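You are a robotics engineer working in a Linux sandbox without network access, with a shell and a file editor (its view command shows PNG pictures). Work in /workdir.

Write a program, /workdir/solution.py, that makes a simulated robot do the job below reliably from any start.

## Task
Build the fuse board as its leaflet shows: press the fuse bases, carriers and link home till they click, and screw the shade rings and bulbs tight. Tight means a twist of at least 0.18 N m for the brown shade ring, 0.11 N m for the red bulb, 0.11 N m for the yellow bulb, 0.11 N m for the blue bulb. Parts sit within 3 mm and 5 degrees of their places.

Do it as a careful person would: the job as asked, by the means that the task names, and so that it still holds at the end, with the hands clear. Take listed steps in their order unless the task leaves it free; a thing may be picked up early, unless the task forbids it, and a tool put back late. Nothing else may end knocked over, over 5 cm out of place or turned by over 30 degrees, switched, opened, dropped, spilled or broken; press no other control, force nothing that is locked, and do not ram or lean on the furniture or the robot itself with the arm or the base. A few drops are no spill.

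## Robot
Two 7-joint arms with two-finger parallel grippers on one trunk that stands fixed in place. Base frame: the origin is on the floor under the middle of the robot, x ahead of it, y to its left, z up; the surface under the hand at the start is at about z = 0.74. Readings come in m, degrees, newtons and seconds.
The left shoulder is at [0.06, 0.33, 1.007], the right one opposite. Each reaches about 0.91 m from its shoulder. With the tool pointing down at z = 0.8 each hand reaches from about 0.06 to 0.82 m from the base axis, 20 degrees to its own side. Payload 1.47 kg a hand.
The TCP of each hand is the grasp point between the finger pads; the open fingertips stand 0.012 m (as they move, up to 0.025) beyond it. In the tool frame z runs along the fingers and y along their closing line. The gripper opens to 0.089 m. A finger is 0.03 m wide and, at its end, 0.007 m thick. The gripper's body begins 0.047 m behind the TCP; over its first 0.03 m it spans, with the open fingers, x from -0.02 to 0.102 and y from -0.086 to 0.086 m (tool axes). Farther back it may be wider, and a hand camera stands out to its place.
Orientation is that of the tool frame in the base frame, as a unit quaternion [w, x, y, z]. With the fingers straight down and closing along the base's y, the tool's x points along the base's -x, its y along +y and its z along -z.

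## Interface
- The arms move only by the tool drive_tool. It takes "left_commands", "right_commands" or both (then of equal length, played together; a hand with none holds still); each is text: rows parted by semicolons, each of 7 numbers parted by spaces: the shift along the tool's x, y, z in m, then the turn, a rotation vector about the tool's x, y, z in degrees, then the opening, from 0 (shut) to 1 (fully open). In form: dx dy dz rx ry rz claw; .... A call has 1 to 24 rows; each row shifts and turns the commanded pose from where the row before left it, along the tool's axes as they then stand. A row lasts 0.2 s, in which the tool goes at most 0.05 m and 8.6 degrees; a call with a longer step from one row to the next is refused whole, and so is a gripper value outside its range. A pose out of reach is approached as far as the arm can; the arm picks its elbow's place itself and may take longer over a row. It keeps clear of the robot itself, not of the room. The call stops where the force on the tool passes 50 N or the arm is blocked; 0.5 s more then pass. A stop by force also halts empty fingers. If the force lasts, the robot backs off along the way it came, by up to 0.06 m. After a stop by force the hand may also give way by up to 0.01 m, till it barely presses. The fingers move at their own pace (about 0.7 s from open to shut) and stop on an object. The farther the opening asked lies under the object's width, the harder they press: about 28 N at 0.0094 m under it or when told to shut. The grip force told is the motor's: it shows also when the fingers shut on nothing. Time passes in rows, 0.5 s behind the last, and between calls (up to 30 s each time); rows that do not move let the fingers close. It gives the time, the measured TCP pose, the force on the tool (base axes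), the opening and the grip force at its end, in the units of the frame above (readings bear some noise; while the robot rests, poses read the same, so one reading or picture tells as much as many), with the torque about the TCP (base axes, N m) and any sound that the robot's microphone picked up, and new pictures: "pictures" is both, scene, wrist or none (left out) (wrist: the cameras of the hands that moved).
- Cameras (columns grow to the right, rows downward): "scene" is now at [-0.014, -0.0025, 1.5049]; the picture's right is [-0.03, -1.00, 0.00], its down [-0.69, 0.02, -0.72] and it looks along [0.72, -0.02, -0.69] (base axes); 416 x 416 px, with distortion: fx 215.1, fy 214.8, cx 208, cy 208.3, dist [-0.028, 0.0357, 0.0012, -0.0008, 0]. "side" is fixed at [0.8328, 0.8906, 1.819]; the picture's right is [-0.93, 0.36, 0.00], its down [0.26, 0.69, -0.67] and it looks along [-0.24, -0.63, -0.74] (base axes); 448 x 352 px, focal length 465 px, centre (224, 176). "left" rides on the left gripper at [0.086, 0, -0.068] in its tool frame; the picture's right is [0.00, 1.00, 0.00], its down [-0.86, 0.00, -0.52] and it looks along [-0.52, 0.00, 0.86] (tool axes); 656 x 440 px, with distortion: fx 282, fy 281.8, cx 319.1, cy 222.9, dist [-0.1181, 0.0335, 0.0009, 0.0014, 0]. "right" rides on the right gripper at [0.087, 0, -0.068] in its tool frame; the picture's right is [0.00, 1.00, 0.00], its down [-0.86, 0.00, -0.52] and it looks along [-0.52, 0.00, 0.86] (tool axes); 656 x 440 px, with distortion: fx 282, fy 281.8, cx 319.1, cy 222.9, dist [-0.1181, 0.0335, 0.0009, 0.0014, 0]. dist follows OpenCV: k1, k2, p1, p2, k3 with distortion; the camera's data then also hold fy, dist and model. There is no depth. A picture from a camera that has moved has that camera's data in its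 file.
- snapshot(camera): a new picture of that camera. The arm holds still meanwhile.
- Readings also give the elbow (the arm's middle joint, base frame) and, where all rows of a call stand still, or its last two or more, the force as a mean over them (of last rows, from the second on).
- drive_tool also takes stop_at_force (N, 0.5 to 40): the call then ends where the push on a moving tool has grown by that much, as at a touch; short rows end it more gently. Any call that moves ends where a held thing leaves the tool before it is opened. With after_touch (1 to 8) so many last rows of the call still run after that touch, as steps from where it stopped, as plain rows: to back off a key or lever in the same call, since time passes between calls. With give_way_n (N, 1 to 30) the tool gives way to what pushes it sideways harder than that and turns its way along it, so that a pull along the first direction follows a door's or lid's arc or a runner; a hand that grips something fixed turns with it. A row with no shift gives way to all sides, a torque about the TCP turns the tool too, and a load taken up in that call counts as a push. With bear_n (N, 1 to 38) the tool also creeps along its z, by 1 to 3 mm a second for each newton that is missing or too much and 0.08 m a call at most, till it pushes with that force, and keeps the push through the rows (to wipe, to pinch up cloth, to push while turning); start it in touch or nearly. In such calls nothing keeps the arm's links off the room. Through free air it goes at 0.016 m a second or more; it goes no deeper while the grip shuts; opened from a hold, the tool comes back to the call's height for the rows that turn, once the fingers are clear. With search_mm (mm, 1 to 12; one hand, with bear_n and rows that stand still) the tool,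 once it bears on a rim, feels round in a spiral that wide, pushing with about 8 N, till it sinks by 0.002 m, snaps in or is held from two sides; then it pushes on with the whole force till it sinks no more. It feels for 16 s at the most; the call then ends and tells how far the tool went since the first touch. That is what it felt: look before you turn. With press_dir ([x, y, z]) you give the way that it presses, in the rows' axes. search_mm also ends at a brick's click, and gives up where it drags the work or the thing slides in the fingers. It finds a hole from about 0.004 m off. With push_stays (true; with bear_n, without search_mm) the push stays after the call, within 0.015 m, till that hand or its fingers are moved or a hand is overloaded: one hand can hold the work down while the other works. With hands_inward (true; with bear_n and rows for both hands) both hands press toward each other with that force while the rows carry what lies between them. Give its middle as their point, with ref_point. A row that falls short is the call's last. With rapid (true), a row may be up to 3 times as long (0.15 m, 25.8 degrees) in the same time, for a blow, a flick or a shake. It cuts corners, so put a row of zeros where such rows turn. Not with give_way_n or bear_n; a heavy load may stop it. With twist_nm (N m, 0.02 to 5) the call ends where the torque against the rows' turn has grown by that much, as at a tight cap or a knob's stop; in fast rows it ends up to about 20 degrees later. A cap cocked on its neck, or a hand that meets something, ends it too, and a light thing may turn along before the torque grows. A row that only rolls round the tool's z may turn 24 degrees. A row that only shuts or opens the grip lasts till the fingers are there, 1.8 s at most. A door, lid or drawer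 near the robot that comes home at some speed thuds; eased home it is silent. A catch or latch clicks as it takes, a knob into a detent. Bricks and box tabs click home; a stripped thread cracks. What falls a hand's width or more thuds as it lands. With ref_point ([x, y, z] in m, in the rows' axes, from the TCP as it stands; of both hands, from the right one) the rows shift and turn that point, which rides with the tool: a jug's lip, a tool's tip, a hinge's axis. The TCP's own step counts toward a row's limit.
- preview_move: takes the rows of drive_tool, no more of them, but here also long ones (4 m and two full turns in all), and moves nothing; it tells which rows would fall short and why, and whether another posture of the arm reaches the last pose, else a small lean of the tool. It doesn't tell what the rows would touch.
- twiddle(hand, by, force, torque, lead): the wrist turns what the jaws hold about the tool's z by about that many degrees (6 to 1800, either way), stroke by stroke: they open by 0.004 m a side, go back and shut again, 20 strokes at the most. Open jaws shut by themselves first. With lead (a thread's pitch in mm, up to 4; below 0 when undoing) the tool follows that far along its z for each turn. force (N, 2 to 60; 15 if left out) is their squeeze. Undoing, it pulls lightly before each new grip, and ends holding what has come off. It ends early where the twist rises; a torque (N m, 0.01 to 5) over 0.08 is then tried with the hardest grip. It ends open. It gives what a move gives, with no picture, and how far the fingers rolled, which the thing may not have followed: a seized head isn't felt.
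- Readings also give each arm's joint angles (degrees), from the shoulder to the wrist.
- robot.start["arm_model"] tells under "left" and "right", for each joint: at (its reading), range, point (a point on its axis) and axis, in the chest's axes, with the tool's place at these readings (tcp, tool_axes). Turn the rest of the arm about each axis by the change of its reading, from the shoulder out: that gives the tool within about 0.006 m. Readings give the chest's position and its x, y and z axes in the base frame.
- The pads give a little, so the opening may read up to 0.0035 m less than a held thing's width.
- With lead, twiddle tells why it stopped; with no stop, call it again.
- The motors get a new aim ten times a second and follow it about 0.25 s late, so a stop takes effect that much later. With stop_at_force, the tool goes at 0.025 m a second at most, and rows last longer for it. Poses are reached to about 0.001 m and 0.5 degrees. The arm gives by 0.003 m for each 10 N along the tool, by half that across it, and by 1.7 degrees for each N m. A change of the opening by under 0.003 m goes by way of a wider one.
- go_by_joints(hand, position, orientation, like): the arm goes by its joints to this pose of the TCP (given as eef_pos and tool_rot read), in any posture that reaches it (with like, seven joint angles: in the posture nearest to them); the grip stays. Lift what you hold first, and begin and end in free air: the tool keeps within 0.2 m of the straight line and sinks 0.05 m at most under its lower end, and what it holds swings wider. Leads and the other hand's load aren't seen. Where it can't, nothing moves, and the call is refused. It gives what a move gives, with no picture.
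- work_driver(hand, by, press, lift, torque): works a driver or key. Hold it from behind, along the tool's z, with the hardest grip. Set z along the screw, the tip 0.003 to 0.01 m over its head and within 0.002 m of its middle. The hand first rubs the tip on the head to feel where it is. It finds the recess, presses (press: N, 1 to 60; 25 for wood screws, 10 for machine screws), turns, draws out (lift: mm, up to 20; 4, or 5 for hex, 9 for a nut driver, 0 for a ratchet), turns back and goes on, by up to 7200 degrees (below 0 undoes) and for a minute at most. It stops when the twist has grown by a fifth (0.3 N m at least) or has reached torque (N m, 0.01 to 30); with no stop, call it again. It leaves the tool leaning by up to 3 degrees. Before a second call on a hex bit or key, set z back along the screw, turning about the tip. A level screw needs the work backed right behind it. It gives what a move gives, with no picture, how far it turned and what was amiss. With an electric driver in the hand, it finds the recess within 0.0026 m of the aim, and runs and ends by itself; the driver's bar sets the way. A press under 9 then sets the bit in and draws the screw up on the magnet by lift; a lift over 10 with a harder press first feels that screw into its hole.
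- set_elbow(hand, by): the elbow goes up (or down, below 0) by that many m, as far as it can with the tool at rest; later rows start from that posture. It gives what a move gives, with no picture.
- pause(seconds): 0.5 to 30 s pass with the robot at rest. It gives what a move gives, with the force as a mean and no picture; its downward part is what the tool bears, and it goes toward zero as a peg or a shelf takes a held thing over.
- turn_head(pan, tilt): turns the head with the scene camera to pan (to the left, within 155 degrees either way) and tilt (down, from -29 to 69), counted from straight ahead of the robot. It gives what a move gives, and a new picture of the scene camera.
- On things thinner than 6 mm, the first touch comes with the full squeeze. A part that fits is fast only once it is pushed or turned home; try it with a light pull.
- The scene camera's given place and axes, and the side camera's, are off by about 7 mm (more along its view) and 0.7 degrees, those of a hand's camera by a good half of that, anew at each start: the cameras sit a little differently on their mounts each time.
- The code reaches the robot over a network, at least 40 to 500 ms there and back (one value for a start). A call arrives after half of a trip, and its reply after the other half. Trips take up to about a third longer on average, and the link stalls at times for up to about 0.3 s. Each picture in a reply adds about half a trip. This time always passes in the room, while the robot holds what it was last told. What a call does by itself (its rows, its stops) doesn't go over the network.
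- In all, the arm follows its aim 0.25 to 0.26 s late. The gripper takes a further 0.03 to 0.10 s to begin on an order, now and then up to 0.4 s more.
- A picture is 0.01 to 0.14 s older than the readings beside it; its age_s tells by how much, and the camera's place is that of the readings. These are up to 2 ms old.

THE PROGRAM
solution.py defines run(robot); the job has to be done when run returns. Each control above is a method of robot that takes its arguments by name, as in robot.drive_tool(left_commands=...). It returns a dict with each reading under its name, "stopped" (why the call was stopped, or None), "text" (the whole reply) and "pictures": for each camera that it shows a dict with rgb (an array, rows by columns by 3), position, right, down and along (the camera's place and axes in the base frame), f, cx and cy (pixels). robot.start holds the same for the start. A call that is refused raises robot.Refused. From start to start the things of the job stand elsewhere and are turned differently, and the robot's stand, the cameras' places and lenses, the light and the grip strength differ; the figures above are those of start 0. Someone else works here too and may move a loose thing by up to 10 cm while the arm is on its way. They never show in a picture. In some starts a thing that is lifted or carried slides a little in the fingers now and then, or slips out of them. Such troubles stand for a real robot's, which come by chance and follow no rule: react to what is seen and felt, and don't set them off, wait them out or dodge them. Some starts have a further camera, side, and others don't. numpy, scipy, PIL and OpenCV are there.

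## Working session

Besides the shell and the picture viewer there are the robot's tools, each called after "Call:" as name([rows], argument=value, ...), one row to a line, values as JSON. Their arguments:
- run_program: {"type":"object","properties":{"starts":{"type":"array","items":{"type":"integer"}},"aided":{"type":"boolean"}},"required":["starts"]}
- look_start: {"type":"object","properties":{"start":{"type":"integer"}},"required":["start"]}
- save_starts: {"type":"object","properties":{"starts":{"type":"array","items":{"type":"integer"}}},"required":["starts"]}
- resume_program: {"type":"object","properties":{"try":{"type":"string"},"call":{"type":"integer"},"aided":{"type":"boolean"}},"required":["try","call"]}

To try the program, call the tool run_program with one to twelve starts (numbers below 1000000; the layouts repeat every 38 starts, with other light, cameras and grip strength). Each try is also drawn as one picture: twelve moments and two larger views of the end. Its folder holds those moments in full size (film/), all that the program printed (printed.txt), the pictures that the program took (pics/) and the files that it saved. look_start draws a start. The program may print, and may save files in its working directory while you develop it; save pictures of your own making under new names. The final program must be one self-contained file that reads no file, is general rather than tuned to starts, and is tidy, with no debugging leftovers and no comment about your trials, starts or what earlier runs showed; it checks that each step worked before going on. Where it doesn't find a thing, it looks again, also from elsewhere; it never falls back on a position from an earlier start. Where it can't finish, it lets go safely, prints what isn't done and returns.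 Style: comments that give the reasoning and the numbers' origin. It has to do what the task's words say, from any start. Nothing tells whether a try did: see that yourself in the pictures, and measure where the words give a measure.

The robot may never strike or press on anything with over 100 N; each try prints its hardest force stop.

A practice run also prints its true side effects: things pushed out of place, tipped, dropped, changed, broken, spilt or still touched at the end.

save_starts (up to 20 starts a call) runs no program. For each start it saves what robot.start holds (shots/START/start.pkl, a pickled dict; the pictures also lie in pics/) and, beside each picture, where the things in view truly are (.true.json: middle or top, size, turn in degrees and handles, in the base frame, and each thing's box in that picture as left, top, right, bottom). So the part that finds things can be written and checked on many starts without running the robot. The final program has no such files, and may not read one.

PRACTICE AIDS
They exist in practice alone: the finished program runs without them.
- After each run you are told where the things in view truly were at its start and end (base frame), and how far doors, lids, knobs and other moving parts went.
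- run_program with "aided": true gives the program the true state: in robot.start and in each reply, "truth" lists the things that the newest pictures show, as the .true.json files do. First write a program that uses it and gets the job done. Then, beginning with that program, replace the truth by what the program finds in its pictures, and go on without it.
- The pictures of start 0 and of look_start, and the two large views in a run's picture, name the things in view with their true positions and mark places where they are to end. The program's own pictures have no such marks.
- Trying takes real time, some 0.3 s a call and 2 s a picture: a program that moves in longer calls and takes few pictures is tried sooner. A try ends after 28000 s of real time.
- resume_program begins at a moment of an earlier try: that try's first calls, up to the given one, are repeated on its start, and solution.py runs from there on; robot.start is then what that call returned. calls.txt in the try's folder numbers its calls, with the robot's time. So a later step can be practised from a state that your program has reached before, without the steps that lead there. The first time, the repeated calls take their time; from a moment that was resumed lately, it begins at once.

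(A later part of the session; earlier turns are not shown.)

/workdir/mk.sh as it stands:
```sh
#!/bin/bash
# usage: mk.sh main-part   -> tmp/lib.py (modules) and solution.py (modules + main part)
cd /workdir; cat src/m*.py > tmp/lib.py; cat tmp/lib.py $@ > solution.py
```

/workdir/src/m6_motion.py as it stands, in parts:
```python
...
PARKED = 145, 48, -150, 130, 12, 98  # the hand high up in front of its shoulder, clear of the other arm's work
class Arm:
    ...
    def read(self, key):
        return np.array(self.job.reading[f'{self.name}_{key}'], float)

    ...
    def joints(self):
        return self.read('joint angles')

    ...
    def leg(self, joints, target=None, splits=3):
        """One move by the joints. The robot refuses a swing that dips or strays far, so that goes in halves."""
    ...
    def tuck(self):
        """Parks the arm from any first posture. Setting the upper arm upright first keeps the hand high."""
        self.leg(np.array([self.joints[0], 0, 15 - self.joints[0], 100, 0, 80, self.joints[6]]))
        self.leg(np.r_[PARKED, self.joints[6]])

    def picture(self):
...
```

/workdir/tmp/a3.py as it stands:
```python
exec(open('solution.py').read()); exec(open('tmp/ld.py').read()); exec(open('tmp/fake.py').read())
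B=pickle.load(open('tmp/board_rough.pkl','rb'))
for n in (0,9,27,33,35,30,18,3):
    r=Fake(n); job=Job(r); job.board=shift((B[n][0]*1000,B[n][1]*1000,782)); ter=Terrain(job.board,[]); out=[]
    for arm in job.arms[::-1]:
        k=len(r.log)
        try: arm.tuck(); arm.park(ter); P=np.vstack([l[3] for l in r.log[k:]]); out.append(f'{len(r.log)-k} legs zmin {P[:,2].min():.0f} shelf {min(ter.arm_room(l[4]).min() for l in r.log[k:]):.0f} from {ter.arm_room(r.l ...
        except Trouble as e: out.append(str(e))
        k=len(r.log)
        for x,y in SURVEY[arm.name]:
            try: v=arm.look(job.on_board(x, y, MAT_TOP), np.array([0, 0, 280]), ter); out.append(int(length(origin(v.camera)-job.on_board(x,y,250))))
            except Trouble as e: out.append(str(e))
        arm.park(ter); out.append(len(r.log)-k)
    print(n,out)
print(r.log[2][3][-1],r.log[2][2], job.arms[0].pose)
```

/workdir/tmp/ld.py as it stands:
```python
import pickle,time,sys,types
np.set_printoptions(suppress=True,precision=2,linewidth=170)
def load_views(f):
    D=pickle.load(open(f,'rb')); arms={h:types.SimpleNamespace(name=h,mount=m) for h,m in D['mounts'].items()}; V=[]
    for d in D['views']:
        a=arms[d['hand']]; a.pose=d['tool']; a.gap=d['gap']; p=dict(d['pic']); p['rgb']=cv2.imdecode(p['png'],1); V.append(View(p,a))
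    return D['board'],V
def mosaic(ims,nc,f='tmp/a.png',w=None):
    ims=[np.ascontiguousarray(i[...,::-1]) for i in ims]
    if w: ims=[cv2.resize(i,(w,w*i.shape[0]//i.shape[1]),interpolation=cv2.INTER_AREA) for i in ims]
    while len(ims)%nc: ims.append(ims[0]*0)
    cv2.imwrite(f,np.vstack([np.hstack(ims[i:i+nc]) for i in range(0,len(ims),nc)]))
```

```bash
cd /workdir; python3 - <<'E'
s=open('src/m6_motion.py').read()
s=s.replace('''        """Parks the arm from any first posture. Setting the upper arm upright first keeps the hand high."""
        self.leg(np.array([self.joints[0], 0, 15 - self.joints[0], 100, 0, 80, self.joints[6]]))
        self.leg(np.r_[PARKED, self.joints[6]])
''','''        """Parks the arm from any first posture. The hand stays high while the upper arm is nearly upright."""
        first = self.joints[0]
        for posture in ((first, 0, 15 - first, 100, 0, 80), (PARKED[0], 12, -140, 100, 0, 85), PARKED):
            self.leg(np.r_[posture, self.joints[6]])
''')
open('src/m6_motion.py','w').write(s)
E
./mk.sh src/x_survey.py;  python3 tmp/a3.py | cut -c1-150
```

```text
0 ['3 legs zmin 1014 shelf -85 from -85', 0, 0, 0, 0, 0, 0, 0, 0, 9, '3 legs zmin 1052 shelf 258 from 284', 0, 0, 0, 0, 0, 0, 0, 0, 9]
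9 ['4 legs zmin 1021 shelf -82 from -82', 0, 0, 0, 0, 0, 0, 0, 0, 9, '3 legs zmin 1022 shelf 258 from 286', 0, 0, 0, 0, 0, 0, 0, 0, 9]
27 ['4 legs zmin 1001 shelf -46 from -46', 0, 0, 0, 0, 0, 0, 0, 0, 9, '3 legs zmin 1005 shelf 258 from 289', 0, 0, 0, 0, 0, 0, 0, 0, 9]
33 ['3 legs zmin 1048 shelf -134 from -134', 0, 0, 0, 0, 0, 0, 0, 0, 9, '3 legs zmin 1064 shelf 258 from 266', 0, 0, 0, 0, 0, 0, 0, 0, 9]
35 ['3 legs zmin 1046 shelf -27 from -27', 0, 0, 0, 0, 0, 0, 0, 0, 9, '3 legs zmin 1049 shelf 258 from 289', 0, 0, 0, 0, 0, 0, 0, 29, 9]
30 ['3 legs zmin 1038 shelf -43 from -43', 0, 0, 0, 0, 0, 0, 0, 0, 9, '3 legs zmin 1060 shelf 258 from 261', 0, 0, 0, 0, 0, 0, 0, 0, 9]
18 ['3 legs zmin 1032 shelf -35 from -23', 0, 0, 0, 0, 0, 0, 0, 0, 9, '3 legs zmin 1065 shelf 235 from 235', 0, 0, 0, 0, 0, 0, 0, 0, 9]
3 ['3 legs zmin 1016 shelf -53 from -53', 0, 0, 0, 0, 0, 0, 0, 0, 9, '3 legs zmin 1038 shelf 258 from 288', 0, 0, 0, 0, 0, 0, 0, 0, 9]
[ 303.1  -300.24 1082.03] [ 145.    48.  -150.   130.    12.    98.  -139.9] [[   0.66   -0.74   -0.11  303.04]
 [  -0.73   -0.67    0.15  300.59]
 [  -0.19   -0.02   -0.98 1082.13]
 [   0.      0.      0.      1.  ]]
```

Call:
run_program(starts=[33,1,2,3,4,5,6,7,8,10,11,12], aided=true)

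```text
start 33: the program ran to its end; ended at 115 s after 80 calls; force stops 0; side effects: none; picture: runs/015_start33/film.png
truly, at the start (base frame, m): cream lamp dome middle [0.576, -0.119, 0.764], turned 150.0 degrees; cream lamp dome middle [0.61, -0.265, 0.764], turned -33.0 degrees; cream lamp dome middle [0.504, -0.244, 0.764], turned 36.0 degrees; large fuse base middle [0.762, 0.303, 0.767], turned -82.0 degrees; large fuse carrier middle [0.454, 0.214, 0.759], turned -82.0 degrees; brown shade ring middle [0.703, -0.357, 0.746], turned 2.0 degrees; red bulb middle [0.695, -0.254, 0.789], turned -35.0 degrees; medium fuse base middle [0.461, 0.29, 0.759], turned -51.0 degrees; medium fuse carrier middle [0.553, 0.353, 0.771], turned -130.0 degrees; brown shade ring middle [0.688, -0.183, 0.758], turned 90.0 degrees; yellow bulb middle [0.665, -0.107, 0.789], turned -135.0 degrees; small fuse base middle [0.563, 0.455, 0.763], turned -90.0 degrees; small fuse carrier middle [0.478, 0.472, 0.759], turned -172.0 degrees; brown shade ring middle [0.45, -0.077, 0.746], turned 81.0 degrees; blue bulb middle [0.455, 0.015, 0.759], turned 83.0 degrees; black neutral link middle [0.788, 0.217, 0.763], turned -125.0 degrees
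truly, at the end (base frame, m): cream lamp dome middle [0.576, -0.119, 0.764], turned 150.0 degrees; cream lamp dome middle [0.61, -0.265, 0.764], turned -33.0 degrees; cream lamp dome middle [0.504, -0.244, 0.764], turned 36.0 degrees; large fuse base middle [0.762, 0.303, 0.767], turned -82.0 degrees; large fuse carrier middle [0.454, 0.214, 0.759], turned -82.0 degrees; brown shade ring middle [0.703, -0.357, 0.746], turned 2.0 degrees; red bulb middle [0.695, -0.254, 0.789], turned -35.0 degrees; medium fuse base middle [0.461, 0.29, 0.759], turned -51.0 degrees; medium fuse carrier middle [0.553, 0.353, 0.771], turned -130.0 degrees; brown shade ring middle [0.688, -0.183, 0.758], turned 90.0 degrees; yellow bulb middle [0.665, -0.107, 0.789], turned -135.0 degrees; small fuse base middle [0.563, 0.455, 0.763], turned -90.0 degrees; small fuse carrier middle [0.478, 0.472, 0.759], turned -172.0 degrees; brown shade ring middle [0.45, -0.077, 0.746], turned 81.0 degrees; blue bulb middle [0.455, 0.015, 0.759], turned 83.0 degrees; black neutral link middle [0.788, 0.217, 0.763], turned -125.0 degrees
0.9442604856512141 [632.97 105.09 782.48] [0.   0.   0.02] 115.0 1.775075628

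start 1: the program ran to its end; ended at 109 s after 80 calls; force stops 0; side effects: none; picture: runs/015_start1/film.png
truly, at the start (base frame, m): cream lamp dome middle [0.424, -0.161, 0.759], turned 51.0 degrees; cream lamp dome middle [0.649, -0.431, 0.752], turned -78.0 degrees; cream lamp dome middle [0.459, -0.332, 0.764], turned -133.0 degrees; large fuse base middle [0.405, 0.18, 0.761], turned 147.0 degrees; large fuse carrier middle [0.403, 0.055, 0.759], turned -70.0 degrees; brown shade ring middle [0.577, -0.206, 0.758], turned 124.0 degrees; red bulb middle [0.713, -0.28, 0.792], turned 90.0 degrees; medium fuse base middle [0.513, 0.22, 0.765], turned -90.0 degrees; medium fuse carrier middle [0.501, 0.296, 0.771], turned 113.0 degrees; brown shade ring middle [0.529, -0.448, 0.746], turned -145.0 degrees; yellow bulb middle [0.734, -0.082, 0.789], turned 64.0 degrees; small fuse base middle [0.731, 0.36, 0.763], turned -71.0 degrees; small fuse carrier middle [0.718, 0.083, 0.764], turned 124.0 degrees; brown shade ring middle [0.619, -0.292, 0.758], turned 8.0 degrees; blue bulb middle [0.713, -0.204, 0.792], turned 90.0 degrees; black neutral link middle [0.575, 0.372, 0.763], turned -45.0 degrees
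truly, at the end (base frame, m): cream lamp dome middle [0.424, -0.161, 0.759], turned 51.0 degrees; cream lamp dome middle [0.649, -0.431, 0.752], turned -78.0 degrees; cream lamp dome middle [0.459, -0.332, 0.764], turned -133.0 degrees; large fuse base middle [0.405, 0.18, 0.761], turned 147.0 degrees; large fuse carrier middle [0.403, 0.055, 0.759], turned -70.0 degrees; brown shade ring middle [0.577, -0.206, 0.758], turned 124.0 degrees; red bulb middle [0.713, -0.28, 0.792], turned 90.0 degrees; medium fuse base middle [0.513, 0.22, 0.765], turned -90.0 degrees; medium fuse carrier middle [0.501, 0.296, 0.771], turned 113.0 degrees; brown shade ring middle [0.529, -0.448, 0.746], turned -145.0 degrees; yellow bulb middle [0.734, -0.082, 0.789], turned 64.0 degrees; small fuse base middle [0.731, 0.36, 0.763], turned -71.0 degrees; small fuse carrier middle [0.718, 0.083, 0.764], turned 124.0 degrees; brown shade ring middle [0.619, -0.292, 0.758], turned 8.0 degrees; blue bulb middle [0.713, -0.204, 0.792], turned 90.0 degrees; black neutral link middle [0.575, 0.372, 0.763], turned -45.0 degrees
0.9229302832244008 [583.02   5.12 781.84] [ 0.  0. -0.] 108.8 1.841261571

start 2: the program ran to its end; ended at 117 s after 80 calls; force stops 0; side effects: none; picture: runs/015_start2/film.png
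truly, at the start (base frame, m): cream lamp dome middle [0.518, -0.208, 0.764], turned 4.0 degrees; cream lamp dome middle [0.414, -0.135, 0.758], turned -65.0 degrees; cream lamp dome middle [0.733, -0.438, 0.752], turned -100.0 degrees; large fuse base middle [0.423, 0.189, 0.763], turned 28.0 degrees; large fuse carrier middle [0.688, 0.209, 0.768], turned 126.0 degrees; brown shade ring middle [0.345, -0.31, 0.746], turned 57.0 degrees; red bulb middle [0.602, -0.2, 0.789], turned 31.0 degrees; medium fuse base middle [0.535, 0.22, 0.765], turned -94.0 degrees; medium fuse carrier middle [0.696, 0.366, 0.771], turned -10.0 degrees; brown shade ring middle [0.643, -0.338, 0.758], turned -24.0 degrees; yellow bulb middle [0.424, -0.228, 0.777], turned 29.0 degrees; small fuse base middle [0.477, 0.332, 0.763], turned -101.0 degrees; small fuse carrier middle [0.43, 0.051, 0.759], turned 177.0 degrees; brown shade ring middle [0.515, -0.463, 0.746], turned 114.0 degrees; blue bulb middle [0.73, -0.056, 0.789], turned 20.0 degrees; black neutral link middle [0.585, 0.293, 0.763], turned -11.0 degrees
truly, at the end (base frame, m): cream lamp dome middle [0.518, -0.208, 0.764], turned 4.0 degrees; cream lamp dome middle [0.414, -0.135, 0.758], turned -65.0 degrees; cream lamp dome middle [0.733, -0.438, 0.752], turned -100.0 degrees; large fuse base middle [0.423, 0.189, 0.763], turned 28.0 degrees; large fuse carrier middle [0.688, 0.209, 0.768], turned 126.0 degrees; brown shade ring middle [0.345, -0.31, 0.746], turned 57.0 degrees; red bulb middle [0.602, -0.2, 0.789], turned 31.0 degrees; medium fuse base middle [0.535, 0.22, 0.765], turned -94.0 degrees; medium fuse carrier middle [0.696, 0.366, 0.771], turned -10.0 degrees; brown shade ring middle [0.643, -0.338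, 0.758], turned -24.0 degrees; yellow bulb middle [0.424, -0.228, 0.777], turned 29.0 degrees; small fuse base middle [0.477, 0.332, 0.763], turned -101.0 degrees; small fuse carrier middle [0.43, 0.051, 0.759], turned 177.0 degrees; brown shade ring middle [0.515, -0.463, 0.746], turned 114.0 degrees; blue bulb middle [0.73, -0.056, 0.789], turned 20.0 degrees; black neutral link middle [0.585, 0.293, 0.763], turned -11.0 degrees
0.948471121177803 [582.93   5.14 782.38] [0.   0.   0.02] 117.3 1.764348171

start 3: the program ran to its end; ended at 95 s after 80 calls; force stops 0; side effects: none; picture: runs/015_start3/film.png
truly, at the start (base frame, m): cream lamp dome middle [0.511, -0.169, 0.752], turned 139.0 degrees; cream lamp dome middle [0.6, -0.448, 0.752], turned 75.0 degrees; cream lamp dome middle [0.516, -0.055, 0.758], turned -136.0 degrees; large fuse base middle [0.508, 0.219, 0.761], turned -158.0 degrees; large fuse carrier middle [0.811, 0.276, 0.773], turned -101.0 degrees; brown shade ring middle [0.67, -0.306, 0.758], turned -179.0 degrees; red bulb middle [0.721, -0.425, 0.777], turned -65.0 degrees; medium fuse base middle [0.522, 0.09, 0.753], turned -179.0 degrees; medium fuse carrier middle [0.792, 0.357, 0.771], turned 22.0 degrees; brown shade ring middle [0.539, -0.277, 0.757], turned -4.0 degrees; yellow bulb middle [0.52, -0.35, 0.777], turned 52.0 degrees; small fuse base middle [0.511, 0.339, 0.757], turned 68.0 degrees; small fuse carrier middle [0.602, 0.267, 0.764], turned -107.0 degrees; brown shade ring middle [0.824, -0.466, 0.746], turned -118.0 degrees; blue bulb middle [0.845, -0.031, 0.789], turned 98.0 degrees; black neutral link middle [0.695, 0.343, 0.763], turned 39.0 degrees
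truly, at the end (base frame, m): cream lamp dome middle [0.511, -0.169, 0.752], turned 139.0 degrees; cream lamp dome middle [0.6, -0.448, 0.752], turned 75.0 degrees; cream lamp dome middle [0.516, -0.055, 0.758], turned -136.0 degrees; large fuse base middle [0.508, 0.219, 0.761], turned -158.0 degrees; large fuse carrier middle [0.811, 0.276, 0.773], turned -101.0 degrees; brown shade ring middle [0.67, -0.306, 0.758], turned -179.0 degrees; red bulb middle [0.721, -0.425, 0.777], turned -65.0 degrees; medium fuse base middle [0.522, 0.09, 0.753], turned -179.0 degrees; medium fuse carrier middle [0.792, 0.357, 0.771], turned 22.0 degrees; brown shade ring middle [0.539, -0.277, 0.757], turned -4.0 degrees; yellow bulb middle [0.52, -0.35, 0.777], turned 52.0 degrees; small fuse base middle [0.511, 0.339, 0.757], turned 68.0 degrees; small fuse carrier middle [0.602, 0.267, 0.764], turned -107.0 degrees; brown shade ring middle [0.824, -0.466, 0.746], turned -118.0 degrees; blue bulb middle [0.845, -0.031, 0.789], turned 98.0 degrees; black neutral link middle [0.695, 0.343, 0.763], turned 39.0 degrees
0.9475006981290143 [683.11   5.24 781.93] [ 0.    0.   -0.02] 95.0 1.788338152

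start 4: the program ran to its end; ended at 132 s after 80 calls; force stops 0; side effects: none; picture: runs/015_start4/film.png
truly, at the start (base frame, m): cream lamp dome middle [0.592, -0.43, 0.752], turned -164.0 degrees; cream lamp dome middle [0.421, -0.114, 0.759], turned 53.0 degrees; cream lamp dome middle [0.518, -0.317, 0.764], turned -87.0 degrees; large fuse base middle [0.533, 0.226, 0.767], turned 159.0 degrees; large fuse carrier middle [0.638, 0.22, 0.773], turned -90.0 degrees; brown shade ring middle [0.42, -0.385, 0.753], turned -50.0 degrees; red bulb middle [0.491, -0.209, 0.789], turned 52.0 degrees; medium fuse base middle [0.729, 0.07, 0.765], turned -146.0 degrees; medium fuse carrier middle [0.73, 0.222, 0.771], turned 8.0 degrees; brown shade ring middle [0.62, -0.213, 0.758], turned 113.0 degrees; yellow bulb middle [0.724, -0.429, 0.777], turned -154.0 degrees; small fuse base middle [0.411, 0.043, 0.751], turned 66.0 degrees; small fuse carrier middle [0.588, 0.333, 0.764], turned -130.0 degrees; brown shade ring middle [0.62, -0.357, 0.758], turned 90.0 degrees; blue bulb middle [0.729, -0.105, 0.789], turned -111.0 degrees; black neutral link middle [0.414, 0.272, 0.751], turned 55.0 degrees
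truly, at the end (base frame, m): cream lamp dome middle [0.592, -0.43, 0.752], turned -164.0 degrees; cream lamp dome middle [0.421, -0.114, 0.759], turned 53.0 degrees; cream lamp dome middle [0.518, -0.317, 0.764], turned -87.0 degrees; large fuse base middle [0.533, 0.226, 0.767], turned 159.0 degrees; large fuse carrier middle [0.638, 0.22, 0.773], turned -90.0 degrees; brown shade ring middle [0.42, -0.385, 0.753], turned -50.0 degrees; red bulb middle [0.491, -0.209, 0.789], turned 52.0 degrees; medium fuse base middle [0.729, 0.07, 0.765], turned -146.0 degrees; medium fuse carrier middle [0.73, 0.222, 0.771], turned 8.0 degrees; brown shade ring middle [0.62, -0.213, 0.758], turned 113.0 degrees; yellow bulb middle [0.724, -0.429, 0.777], turned -154.0 degrees; small fuse base middle [0.411, 0.043, 0.751], turned 66.0 degrees; small fuse carrier middle [0.588, 0.333, 0.764], turned -130.0 degrees; brown shade ring middle [0.62, -0.357, 0.758], turned 90.0 degrees; blue bulb middle [0.729, -0.105, 0.789], turned -111.0 degrees; black neutral link middle [0.414, 0.272, 0.751], turned 55.0 degrees
0.9654027124273457 [583.01   4.93 782.56] [0.   0.   0.01] 131.9 1.815953051

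start 5: the program ran to its end; ended at 94 s after 80 calls; force stops 0; side effects: none; picture: runs/015_start5/film.png
truly, at the start (base frame, m): cream lamp dome middle [0.521, -0.205, 0.764], turned 82.0 degrees; cream lamp dome middle [0.461, -0.118, 0.752], turned 17.0 degrees; cream lamp dome middle [0.587, -0.38, 0.764], turned 170.0 degrees; large fuse base middle [0.562, 0.301, 0.767], turned 95.0 degrees; large fuse carrier middle [0.461, 0.031, 0.759], turned 11.0 degrees; brown shade ring middle [0.785, 0.062, 0.758], turned -7.0 degrees; red bulb middle [0.477, -0.357, 0.777], turned 157.0 degrees; medium fuse base middle [0.563, 0.22, 0.765], turned -90.0 degrees; medium fuse carrier middle [0.461, 0.269, 0.759], turned -136.0 degrees; brown shade ring middle [0.612, -0.221, 0.758], turned 116.0 degrees; yellow bulb middle [0.76, -0.424, 0.777], turned 177.0 degrees; small fuse base middle [0.563, 0.355, 0.763], turned -90.0 degrees; small fuse carrier middle [0.462, 0.183, 0.752], turned 173.0 degrees; brown shade ring middle [0.711, -0.2, 0.758], turned 90.0 degrees; blue bulb middle [0.448, -0.274, 0.777], turned -162.0 degrees; black neutral link middle [0.787, 0.336, 0.763], turned -39.0 degrees
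truly, at the end (base frame, m): cream lamp dome middle [0.521, -0.205, 0.764], turned 82.0 degrees; cream lamp dome middle [0.461, -0.118, 0.752], turned 17.0 degrees; cream lamp dome middle [0.587, -0.38, 0.764], turned 170.0 degrees; large fuse base middle [0.562, 0.301, 0.767], turned 95.0 degrees; large fuse carrier middle [0.461, 0.031, 0.759], turned 11.0 degrees; brown shade ring middle [0.785, 0.062, 0.758], turned -7.0 degrees; red bulb middle [0.477, -0.357, 0.777], turned 157.0 degrees; medium fuse base middle [0.563, 0.22, 0.765], turned -90.0 degrees; medium fuse carrier middle [0.461, 0.269, 0.759], turned -136.0 degrees; brown shade ring middle [0.612, -0.221, 0.758], turned 116.0 degrees; yellow bulb middle [0.76, -0.424, 0.777], turned 177.0 degrees; small fuse base middle [0.563, 0.355, 0.763], turned -90.0 degrees; small fuse carrier middle [0.462, 0.183, 0.752], turned 173.0 degrees; brown shade ring middle [0.711, -0.2, 0.758], turned 90.0 degrees; blue bulb middle [0.448, -0.274, 0.777], turned -162.0 degrees; black neutral link middle [0.787, 0.336, 0.763], turned -39.0 degrees
0.931597895319856 [632.99   5.12 782.16] [ 0.    0.   -0.01] 94.4 1.76003485

start 6: the program ran to its end; ended at 128 s after 80 calls; force stops 0; side effects: none; picture: runs/015_start6/film.png
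truly, at the start (base frame, m): cream lamp dome middle [0.449, -0.128, 0.752], turned -95.0 degrees; cream lamp dome middle [0.639, -0.364, 0.759], turned 103.0 degrees; cream lamp dome middle [0.728, -0.369, 0.758], turned 43.0 degrees; large fuse base middle [0.534, 0.288, 0.767], turned 79.0 degrees; large fuse carrier middle [0.665, 0.338, 0.769], turned -156.0 degrees; brown shade ring middle [0.654, -0.151, 0.758], turned 169.0 degrees; red bulb middle [0.763, -0.23, 0.792], turned 90.0 degrees; medium fuse base middle [0.474, 0.057, 0.761], turned -138.0 degrees; medium fuse carrier middle [0.465, 0.39, 0.759], turned -33.0 degrees; brown shade ring middle [0.649, -0.269, 0.758], turned 0.0 degrees; yellow bulb middle [0.779, -0.068, 0.789], turned 15.0 degrees; small fuse base middle [0.538, 0.382, 0.763], turned -2.0 degrees; small fuse carrier middle [0.785, 0.052, 0.771], turned -53.0 degrees; brown shade ring middle [0.351, -0.295, 0.746], turned 164.0 degrees; blue bulb middle [0.505, -0.242, 0.789], turned 113.0 degrees; black neutral link middle [0.787, 0.234, 0.763], turned 144.0 degrees
truly, at the end (base frame, m): cream lamp dome middle [0.449, -0.128, 0.752], turned -95.0 degrees; cream lamp dome middle [0.639, -0.364, 0.759], turned 103.0 degrees; cream lamp dome middle [0.728, -0.369, 0.758], turned 43.0 degrees; large fuse base middle [0.534, 0.288, 0.767], turned 79.0 degrees; large fuse carrier middle [0.665, 0.338, 0.769], turned -156.0 degrees; brown shade ring middle [0.654, -0.151, 0.758], turned 169.0 degrees; red bulb middle [0.763, -0.23, 0.792], turned 90.0 degrees; medium fuse base middle [0.474, 0.057, 0.761], turned -138.0 degrees; medium fuse carrier middle [0.465, 0.39, 0.759], turned -33.0 degrees; brown shade ring middle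 [0.649, -0.269, 0.758], turned 0.0 degrees; yellow bulb middle [0.779, -0.068, 0.789], turned 15.0 degrees; small fuse base middle [0.538, 0.382, 0.763], turned -2.0 degrees; small fuse carrier middle [0.785, 0.052, 0.771], turned -53.0 degrees; brown shade ring middle [0.351, -0.295, 0.746], turned 164.0 degrees; blue bulb middle [0.505, -0.242, 0.789], turned 113.0 degrees; black neutral link middle [0.787, 0.234, 0.763], turned 144.0 degrees
0.9187308655719455 [633.1   55.03 782.16] [0.   0.   0.04] 128.1 1.844599801

start 7: the program ran to its end; ended at 100 s after 80 calls; force stops 0; side effects: none; picture: runs/015_start7/film.png
truly, at the start (base frame, m): cream lamp dome middle [0.422, -0.305, 0.759], turned 94.0 degrees; cream lamp dome middle [0.413, 0.021, 0.758], turned -90.0 degrees; cream lamp dome middle [0.476, -0.394, 0.764], turned 100.0 degrees; large fuse base middle [0.513, 0.287, 0.767], turned -90.0 degrees; large fuse carrier middle [0.599, 0.22, 0.768], turned -169.0 degrees; brown shade ring middle [0.432, -0.212, 0.755], turned -96.0 degrees; red bulb middle [0.616, -0.3, 0.789], turned 109.0 degrees; medium fuse base middle [0.531, 0.211, 0.765], turned -157.0 degrees; medium fuse carrier middle [0.41, 0.241, 0.759], turned -133.0 degrees; brown shade ring middle [0.561, -0.393, 0.758], turned -61.0 degrees; yellow bulb middle [0.713, -0.356, 0.792], turned 90.0 degrees; small fuse base middle [0.415, 0.159, 0.757], turned 54.0 degrees; small fuse carrier middle [0.717, 0.369, 0.764], turned 89.0 degrees; brown shade ring middle [0.68, -0.446, 0.746], turned 130.0 degrees; blue bulb middle [0.519, -0.207, 0.789], turned 136.0 degrees; black neutral link middle [0.726, 0.287, 0.772], turned -90.0 degrees
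truly, at the end (base frame, m): cream lamp dome middle [0.422, -0.305, 0.759], turned 94.0 degrees; cream lamp dome middle [0.413, 0.021, 0.758], turned -90.0 degrees; cream lamp dome middle [0.476, -0.394, 0.764], turned 100.0 degrees; large fuse base middle [0.513, 0.287, 0.767], turned -90.0 degrees; large fuse carrier middle [0.599, 0.22, 0.768], turned -169.0 degrees; brown shade ring middle [0.432, -0.212, 0.755], turned -96.0 degrees; red bulb middle [0.616, -0.3, 0.789], turned 109.0 degrees; medium fuse base middle [0.531, 0.211, 0.765], turned -157.0 degrees; medium fuse carrier middle [0.41, 0.241, 0.759], turned -133.0 degrees; brown shade ring middle [0.561, -0.393, 0.758], turned -61.0 degrees; yellow bulb middle [0.713, -0.356, 0.792], turned 90.0 degrees; small fuse base middle [0.415, 0.159, 0.757], turned 54.0 degrees; small fuse carrier middle [0.717, 0.369, 0.764], turned 89.0 degrees; brown shade ring middle [0.68, -0.446, 0.746], turned 130.0 degrees; blue bulb middle [0.519, -0.207, 0.789], turned 136.0 degrees; black neutral link middle [0.726, 0.287, 0.772], turned -90.0 degrees
0.9367231638418079 [583.05   5.1  782.29] [0.   0.   0.05] 100.0 1.874118341

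start 8: the program ran to its end; ended at 129 s after 80 calls; force stops 0; side effects: none; picture: runs/015_start8/film.png
truly, at the start (base frame, m): cream lamp dome middle [0.41, -0.348, 0.752], turned 88.0 degrees; cream lamp dome middle [0.42, -0.083, 0.759], turned -41.0 degrees; cream lamp dome middle [0.529, -0.366, 0.764], turned 3.0 degrees; large fuse base middle [0.401, 0.183, 0.755], turned -163.0 degrees; large fuse carrier middle [0.729, 0.122, 0.771], turned -179.0 degrees; brown shade ring middle [0.61, -0.237, 0.758], turned 17.0 degrees; red bulb middle [0.73, -0.416, 0.777], turned -146.0 degrees; medium fuse base middle [0.525, 0.218, 0.765], turned -26.0 degrees; medium fuse carrier middle [0.669, 0.389, 0.769], turned -110.0 degrees; brown shade ring middle [0.469, -0.217, 0.758], turned 83.0 degrees; yellow bulb middle [0.507, -0.444, 0.777], turned 109.0 degrees; small fuse base middle [0.513, 0.294, 0.763], turned -75.0 degrees; small fuse carrier middle [0.638, 0.287, 0.773], turned -90.0 degrees; brown shade ring middle [0.615, -0.387, 0.758], turned -67.0 degrees; blue bulb middle [0.744, -0.117, 0.789], turned 6.0 degrees; black neutral link middle [0.742, 0.356, 0.77], turned 24.0 degrees
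truly, at the end (base frame, m): cream lamp dome middle [0.41, -0.348, 0.752], turned 88.0 degrees; cream lamp dome middle [0.42, -0.083, 0.759], turned -41.0 degrees; cream lamp dome middle [0.529, -0.366, 0.764], turned 3.0 degrees; large fuse base middle [0.401, 0.183, 0.755], turned -163.0 degrees; large fuse carrier middle [0.729, 0.122, 0.771], turned -179.0 degrees; brown shade ring middle [0.61, -0.237, 0.758], turned 17.0 degrees; red bulb middle [0.73, -0.416, 0.777], turned -146.0 degrees; medium fuse base middle [0.525, 0.218, 0.765], turned -26.0 degrees; medium fuse carrier middle [0.669, 0.389, 0.769], turned -110.0 degrees; brown shade ring middle [0.469, -0.217, 0.758], turned 83.0 degrees; yellow bulb middle [0.507, -0.444, 0.777], turned 109.0 degrees; small fuse base middle [0.513, 0.294, 0.763], turned -75.0 degrees; small fuse carrier middle [0.638, 0.287, 0.773], turned -90.0 degrees; brown shade ring middle [0.615, -0.387, 0.758], turned -67.0 degrees; blue bulb middle [0.744, -0.117, 0.789], turned 6.0 degrees; black neutral link middle [0.742, 0.356, 0.77], turned 24.0 degrees
0.9438860971524288 [583.03   4.83 782.05] [ 0.    0.   -0.01] 128.7 1.872414269

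start 10: the program ran to its end; ended at 117 s after 80 calls; force stops 0; side effects: none; picture: runs/015_start10/film.png
truly, at the start (base frame, m): cream lamp dome middle [0.426, -0.352, 0.758], turned -137.0 degrees; cream lamp dome middle [0.42, -0.018, 0.759], turned -172.0 degrees; cream lamp dome middle [0.409, -0.127, 0.752], turned -87.0 degrees; large fuse base middle [0.713, 0.278, 0.767], turned 74.0 degrees; large fuse carrier middle [0.728, 0.144, 0.771], turned 174.0 degrees; brown shade ring middle [0.311, -0.212, 0.746], turned -43.0 degrees; red bulb middle [0.576, -0.395, 0.777], turned -92.0 degrees; medium fuse base middle [0.409, 0.343, 0.758], turned -28.0 degrees; medium fuse carrier middle [0.638, 0.405, 0.773], turned -90.0 degrees; brown shade ring middle [0.538, -0.291, 0.758], turned 3.0 degrees; yellow bulb middle [0.728, -0.042, 0.789], turned -58.0 degrees; small fuse base middle [0.412, 0.148, 0.757], turned -117.0 degrees; small fuse carrier middle [0.573, 0.402, 0.764], turned 46.0 degrees; brown shade ring middle [0.712, -0.406, 0.746], turned 44.0 degrees; blue bulb middle [0.486, -0.208, 0.789], turned -87.0 degrees; black neutral link middle [0.736, 0.395, 0.763], turned -143.0 degrees
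truly, at the end (base frame, m): cream lamp dome middle [0.426, -0.352, 0.758], turned -137.0 degrees; cream lamp dome middle [0.42, -0.018, 0.759], turned -172.0 degrees; cream lamp dome middle [0.409, -0.127, 0.752], turned -87.0 degrees; large fuse base middle [0.713, 0.278, 0.767], turned 74.0 degrees; large fuse carrier middle [0.728, 0.144, 0.771], turned 174.0 degrees; brown shade ring middle [0.311, -0.212, 0.746], turned -43.0 degrees; red bulb middle [0.576, -0.395, 0.777], turned -92.0 degrees; medium fuse base middle [0.409, 0.343, 0.758], turned -28.0 degrees; medium fuse carrier middle [0.638, 0.405, 0.773], turned -90.0 degrees; brown shade ring middle [0.538, -0.291, 0.758], turned 3.0 degrees; yellow bulb middle [0.728, -0.042, 0.789], turned -58.0 degrees; small fuse base middle [0.412, 0.148, 0.757], turned -117.0 degrees; small fuse carrier middle [0.573, 0.402, 0.764], turned 46.0 degrees; brown shade ring middle [0.712, -0.406, 0.746], turned 44.0 degrees; blue bulb middle [0.486, -0.208, 0.789], turned -87.0 degrees; black neutral link middle [0.736, 0.395, 0.763], turned -143.0 degrees
0.9230769230769231 [583.03  54.93 782.36] [ 0.    0.   -0.03] 117.0 1.780242703

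start 11: the program ran to its end; ended at 102 s after 80 calls; force stops 0; side effects: none; picture: runs/015_start11/film.png
truly, at the start (base frame, m): cream lamp dome middle [0.571, -0.349, 0.764], turned -91.0 degrees; cream lamp dome middle [0.407, -0.137, 0.752], turned 17.0 degrees; cream lamp dome middle [0.488, -0.387, 0.764], turned -97.0 degrees; large fuse base middle [0.419, 0.045, 0.763], turned 120.0 degrees; large fuse carrier middle [0.658, 0.219, 0.772], turned -144.0 degrees; brown shade ring middle [0.573, -0.211, 0.758], turned 73.0 degrees; red bulb middle [0.576, -0.281, 0.789], turned 84.0 degrees; medium fuse base middle [0.547, 0.356, 0.765], turned -63.0 degrees; medium fuse carrier middle [0.638, 0.355, 0.773], turned -90.0 degrees; brown shade ring middle [0.589, -0.452, 0.746], turned -56.0 degrees; yellow bulb middle [0.716, -0.422, 0.777], turned 17.0 degrees; small fuse base middle [0.407, 0.303, 0.751], turned 80.0 degrees; small fuse carrier middle [0.747, 0.368, 0.768], turned -179.0 degrees; brown shade ring middle [0.334, -0.26, 0.746], turned 25.0 degrees; blue bulb middle [0.738, -0.164, 0.789], turned -12.0 degrees; black neutral link middle [0.415, 0.261, 0.751], turned 105.0 degrees
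truly, at the end (base frame, m): cream lamp dome middle [0.571, -0.349, 0.764], turned -91.0 degrees; cream lamp dome middle [0.407, -0.137, 0.752], turned 17.0 degrees; cream lamp dome middle [0.488, -0.387, 0.764], turned -97.0 degrees; large fuse base middle [0.419, 0.045, 0.763], turned 120.0 degrees; large fuse carrier middle [0.658, 0.219, 0.772], turned -144.0 degrees; brown shade ring middle [0.573, -0.211, 0.758], turned 73.0 degrees; red bulb middle [0.576, -0.281, 0.789], turned 84.0 degrees; medium fuse base middle [0.547, 0.356, 0.765], turned -63.0 degrees; medium fuse carrier middle [0.638, 0.355, 0.773], turned -90.0 degrees; brown shade ring middle [0.589, -0.452, 0.746], turned -56.0 degrees; yellow bulb middle [0.716, -0.422, 0.777], turned 17.0 degrees; small fuse base middle [0.407, 0.303, 0.751], turned 80.0 degrees; small fuse carrier middle [0.747, 0.368, 0.768], turned -179.0 degrees; brown shade ring middle [0.334, -0.26, 0.746], turned 25.0 degrees; blue bulb middle [0.738, -0.164, 0.789], turned -12.0 degrees; black neutral link middle [0.415, 0.261, 0.751], turned 105.0 degrees
0.9302068965517242 [583.     4.95 782.09] [ 0.    0.   -0.01] 101.8 1.770271115

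start 12: the program ran to its end; ended at 118 s after 80 calls; force stops 0; side effects: none; picture: runs/015_start12/film.png
truly, at the start (base frame, m): cream lamp dome middle [0.406, -0.036, 0.752], turned -78.0 degrees; cream lamp dome middle [0.735, -0.051, 0.764], turned -73.0 degrees; cream lamp dome middle [0.447, -0.356, 0.764], turned -91.0 degrees; large fuse base middle [0.604, 0.351, 0.767], turned 167.0 degrees; large fuse carrier middle [0.596, 0.213, 0.772], turned -64.0 degrees; brown shade ring middle [0.602, -0.208, 0.758], turned 60.0 degrees; red bulb middle [0.419, -0.232, 0.777], turned -18.0 degrees; medium fuse base middle [0.418, 0.136, 0.76], turned -58.0 degrees; medium fuse carrier middle [0.412, 0.257, 0.759], turned 121.0 degrees; brown shade ring middle [0.667, -0.434, 0.746], turned -77.0 degrees; yellow bulb middle [0.563, -0.318, 0.789], turned -61.0 degrees; small fuse base middle [0.513, 0.305, 0.763], turned -91.0 degrees; small fuse carrier middle [0.684, 0.263, 0.764], turned -116.0 degrees; brown shade ring middle [0.399, -0.431, 0.746], turned 12.0 degrees; blue bulb middle [0.598, -0.453, 0.777], turned 4.0 degrees; black neutral link middle [0.717, 0.355, 0.763], turned -134.0 degrees
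truly, at the end (base frame, m): cream lamp dome middle [0.406, -0.036, 0.752], turned -78.0 degrees; cream lamp dome middle [0.735, -0.051, 0.764], turned -73.0 degrees; cream lamp dome middle [0.447, -0.356, 0.764], turned -91.0 degrees; large fuse base middle [0.604, 0.351, 0.767], turned 167.0 degrees; large fuse carrier middle [0.596, 0.213, 0.772], turned -64.0 degrees; brown shade ring middle [0.602, -0.208, 0.758], turned 60.0 degrees; red bulb middle [0.419, -0.232, 0.777], turned -18.0 degrees; medium fuse base middle [0.418, 0.136, 0.76], turned -58.0 degrees; medium fuse carrier middle [0.412, 0.257, 0.759], turned 121.0 degrees; brown shade ring middle [0.667, -0.434, 0.746], turned -77.0 degrees; yellow bulb middle [0.563, -0.318, 0.789], turned -61.0 degrees; small fuse base middle [0.513, 0.305, 0.763], turned -91.0 degrees; small fuse carrier middle [0.684, 0.263, 0.764], turned -116.0 degrees; brown shade ring middle [0.399, -0.431, 0.746], turned 12.0 degrees; blue bulb middle [0.598, -0.453, 0.777], turned 4.0 degrees; black neutral link middle [0.717, 0.355, 0.763], turned -134.0 degrees
0.9349258649093904 [583.05   5.26 782.29] [0.   0.   0.02] 117.4 1.776680596
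```

```bash
cd /workdir; mkdir -p data; for d in runs/012_start0 runs/014_start* runs/015_start*; do s=${d##*start}; [ -f $d/survey.pkl ] && cp $d/survey.pkl data/$s.pkl; done; ls data | tr '\n' ' '
cat > tmp/a5.py <<'E'
exec(open('tmp/lib.py').read()); exec(open('tmp/ld.py').read())
ims=[]
for s,i in ((3,17),(10,17),(18,16),(8,18),(2,5),(5,4),(7,5),(12,17)):
    board,V=load_views(f'data/{s}.pkl'); v=V[i]
    L=np.log(cv2.GaussianBlur(v.rgb,(0,0),0.8)+np.float32(8)); r,g,b=np.moveaxis(L,-1,0)
    c=np.clip(128+400*(b-r+0.15),0,255).astype(np.uint8)
    ims+=[v.rgb[:330,50:610],np.dstack([c]*3)[:330,50:610]]
mosaic(ims,4,w=430)
E
python3 tmp/a5.py
```

```text
0.pkl 1.pkl 10.pkl 11.pkl 12.pkl 16.pkl 18.pkl 2.pkl 27.pkl 3.pkl 33.pkl 35.pkl 4.pkl 5.pkl 6.pkl 7.pkl 8.pkl 9.pkl 
```

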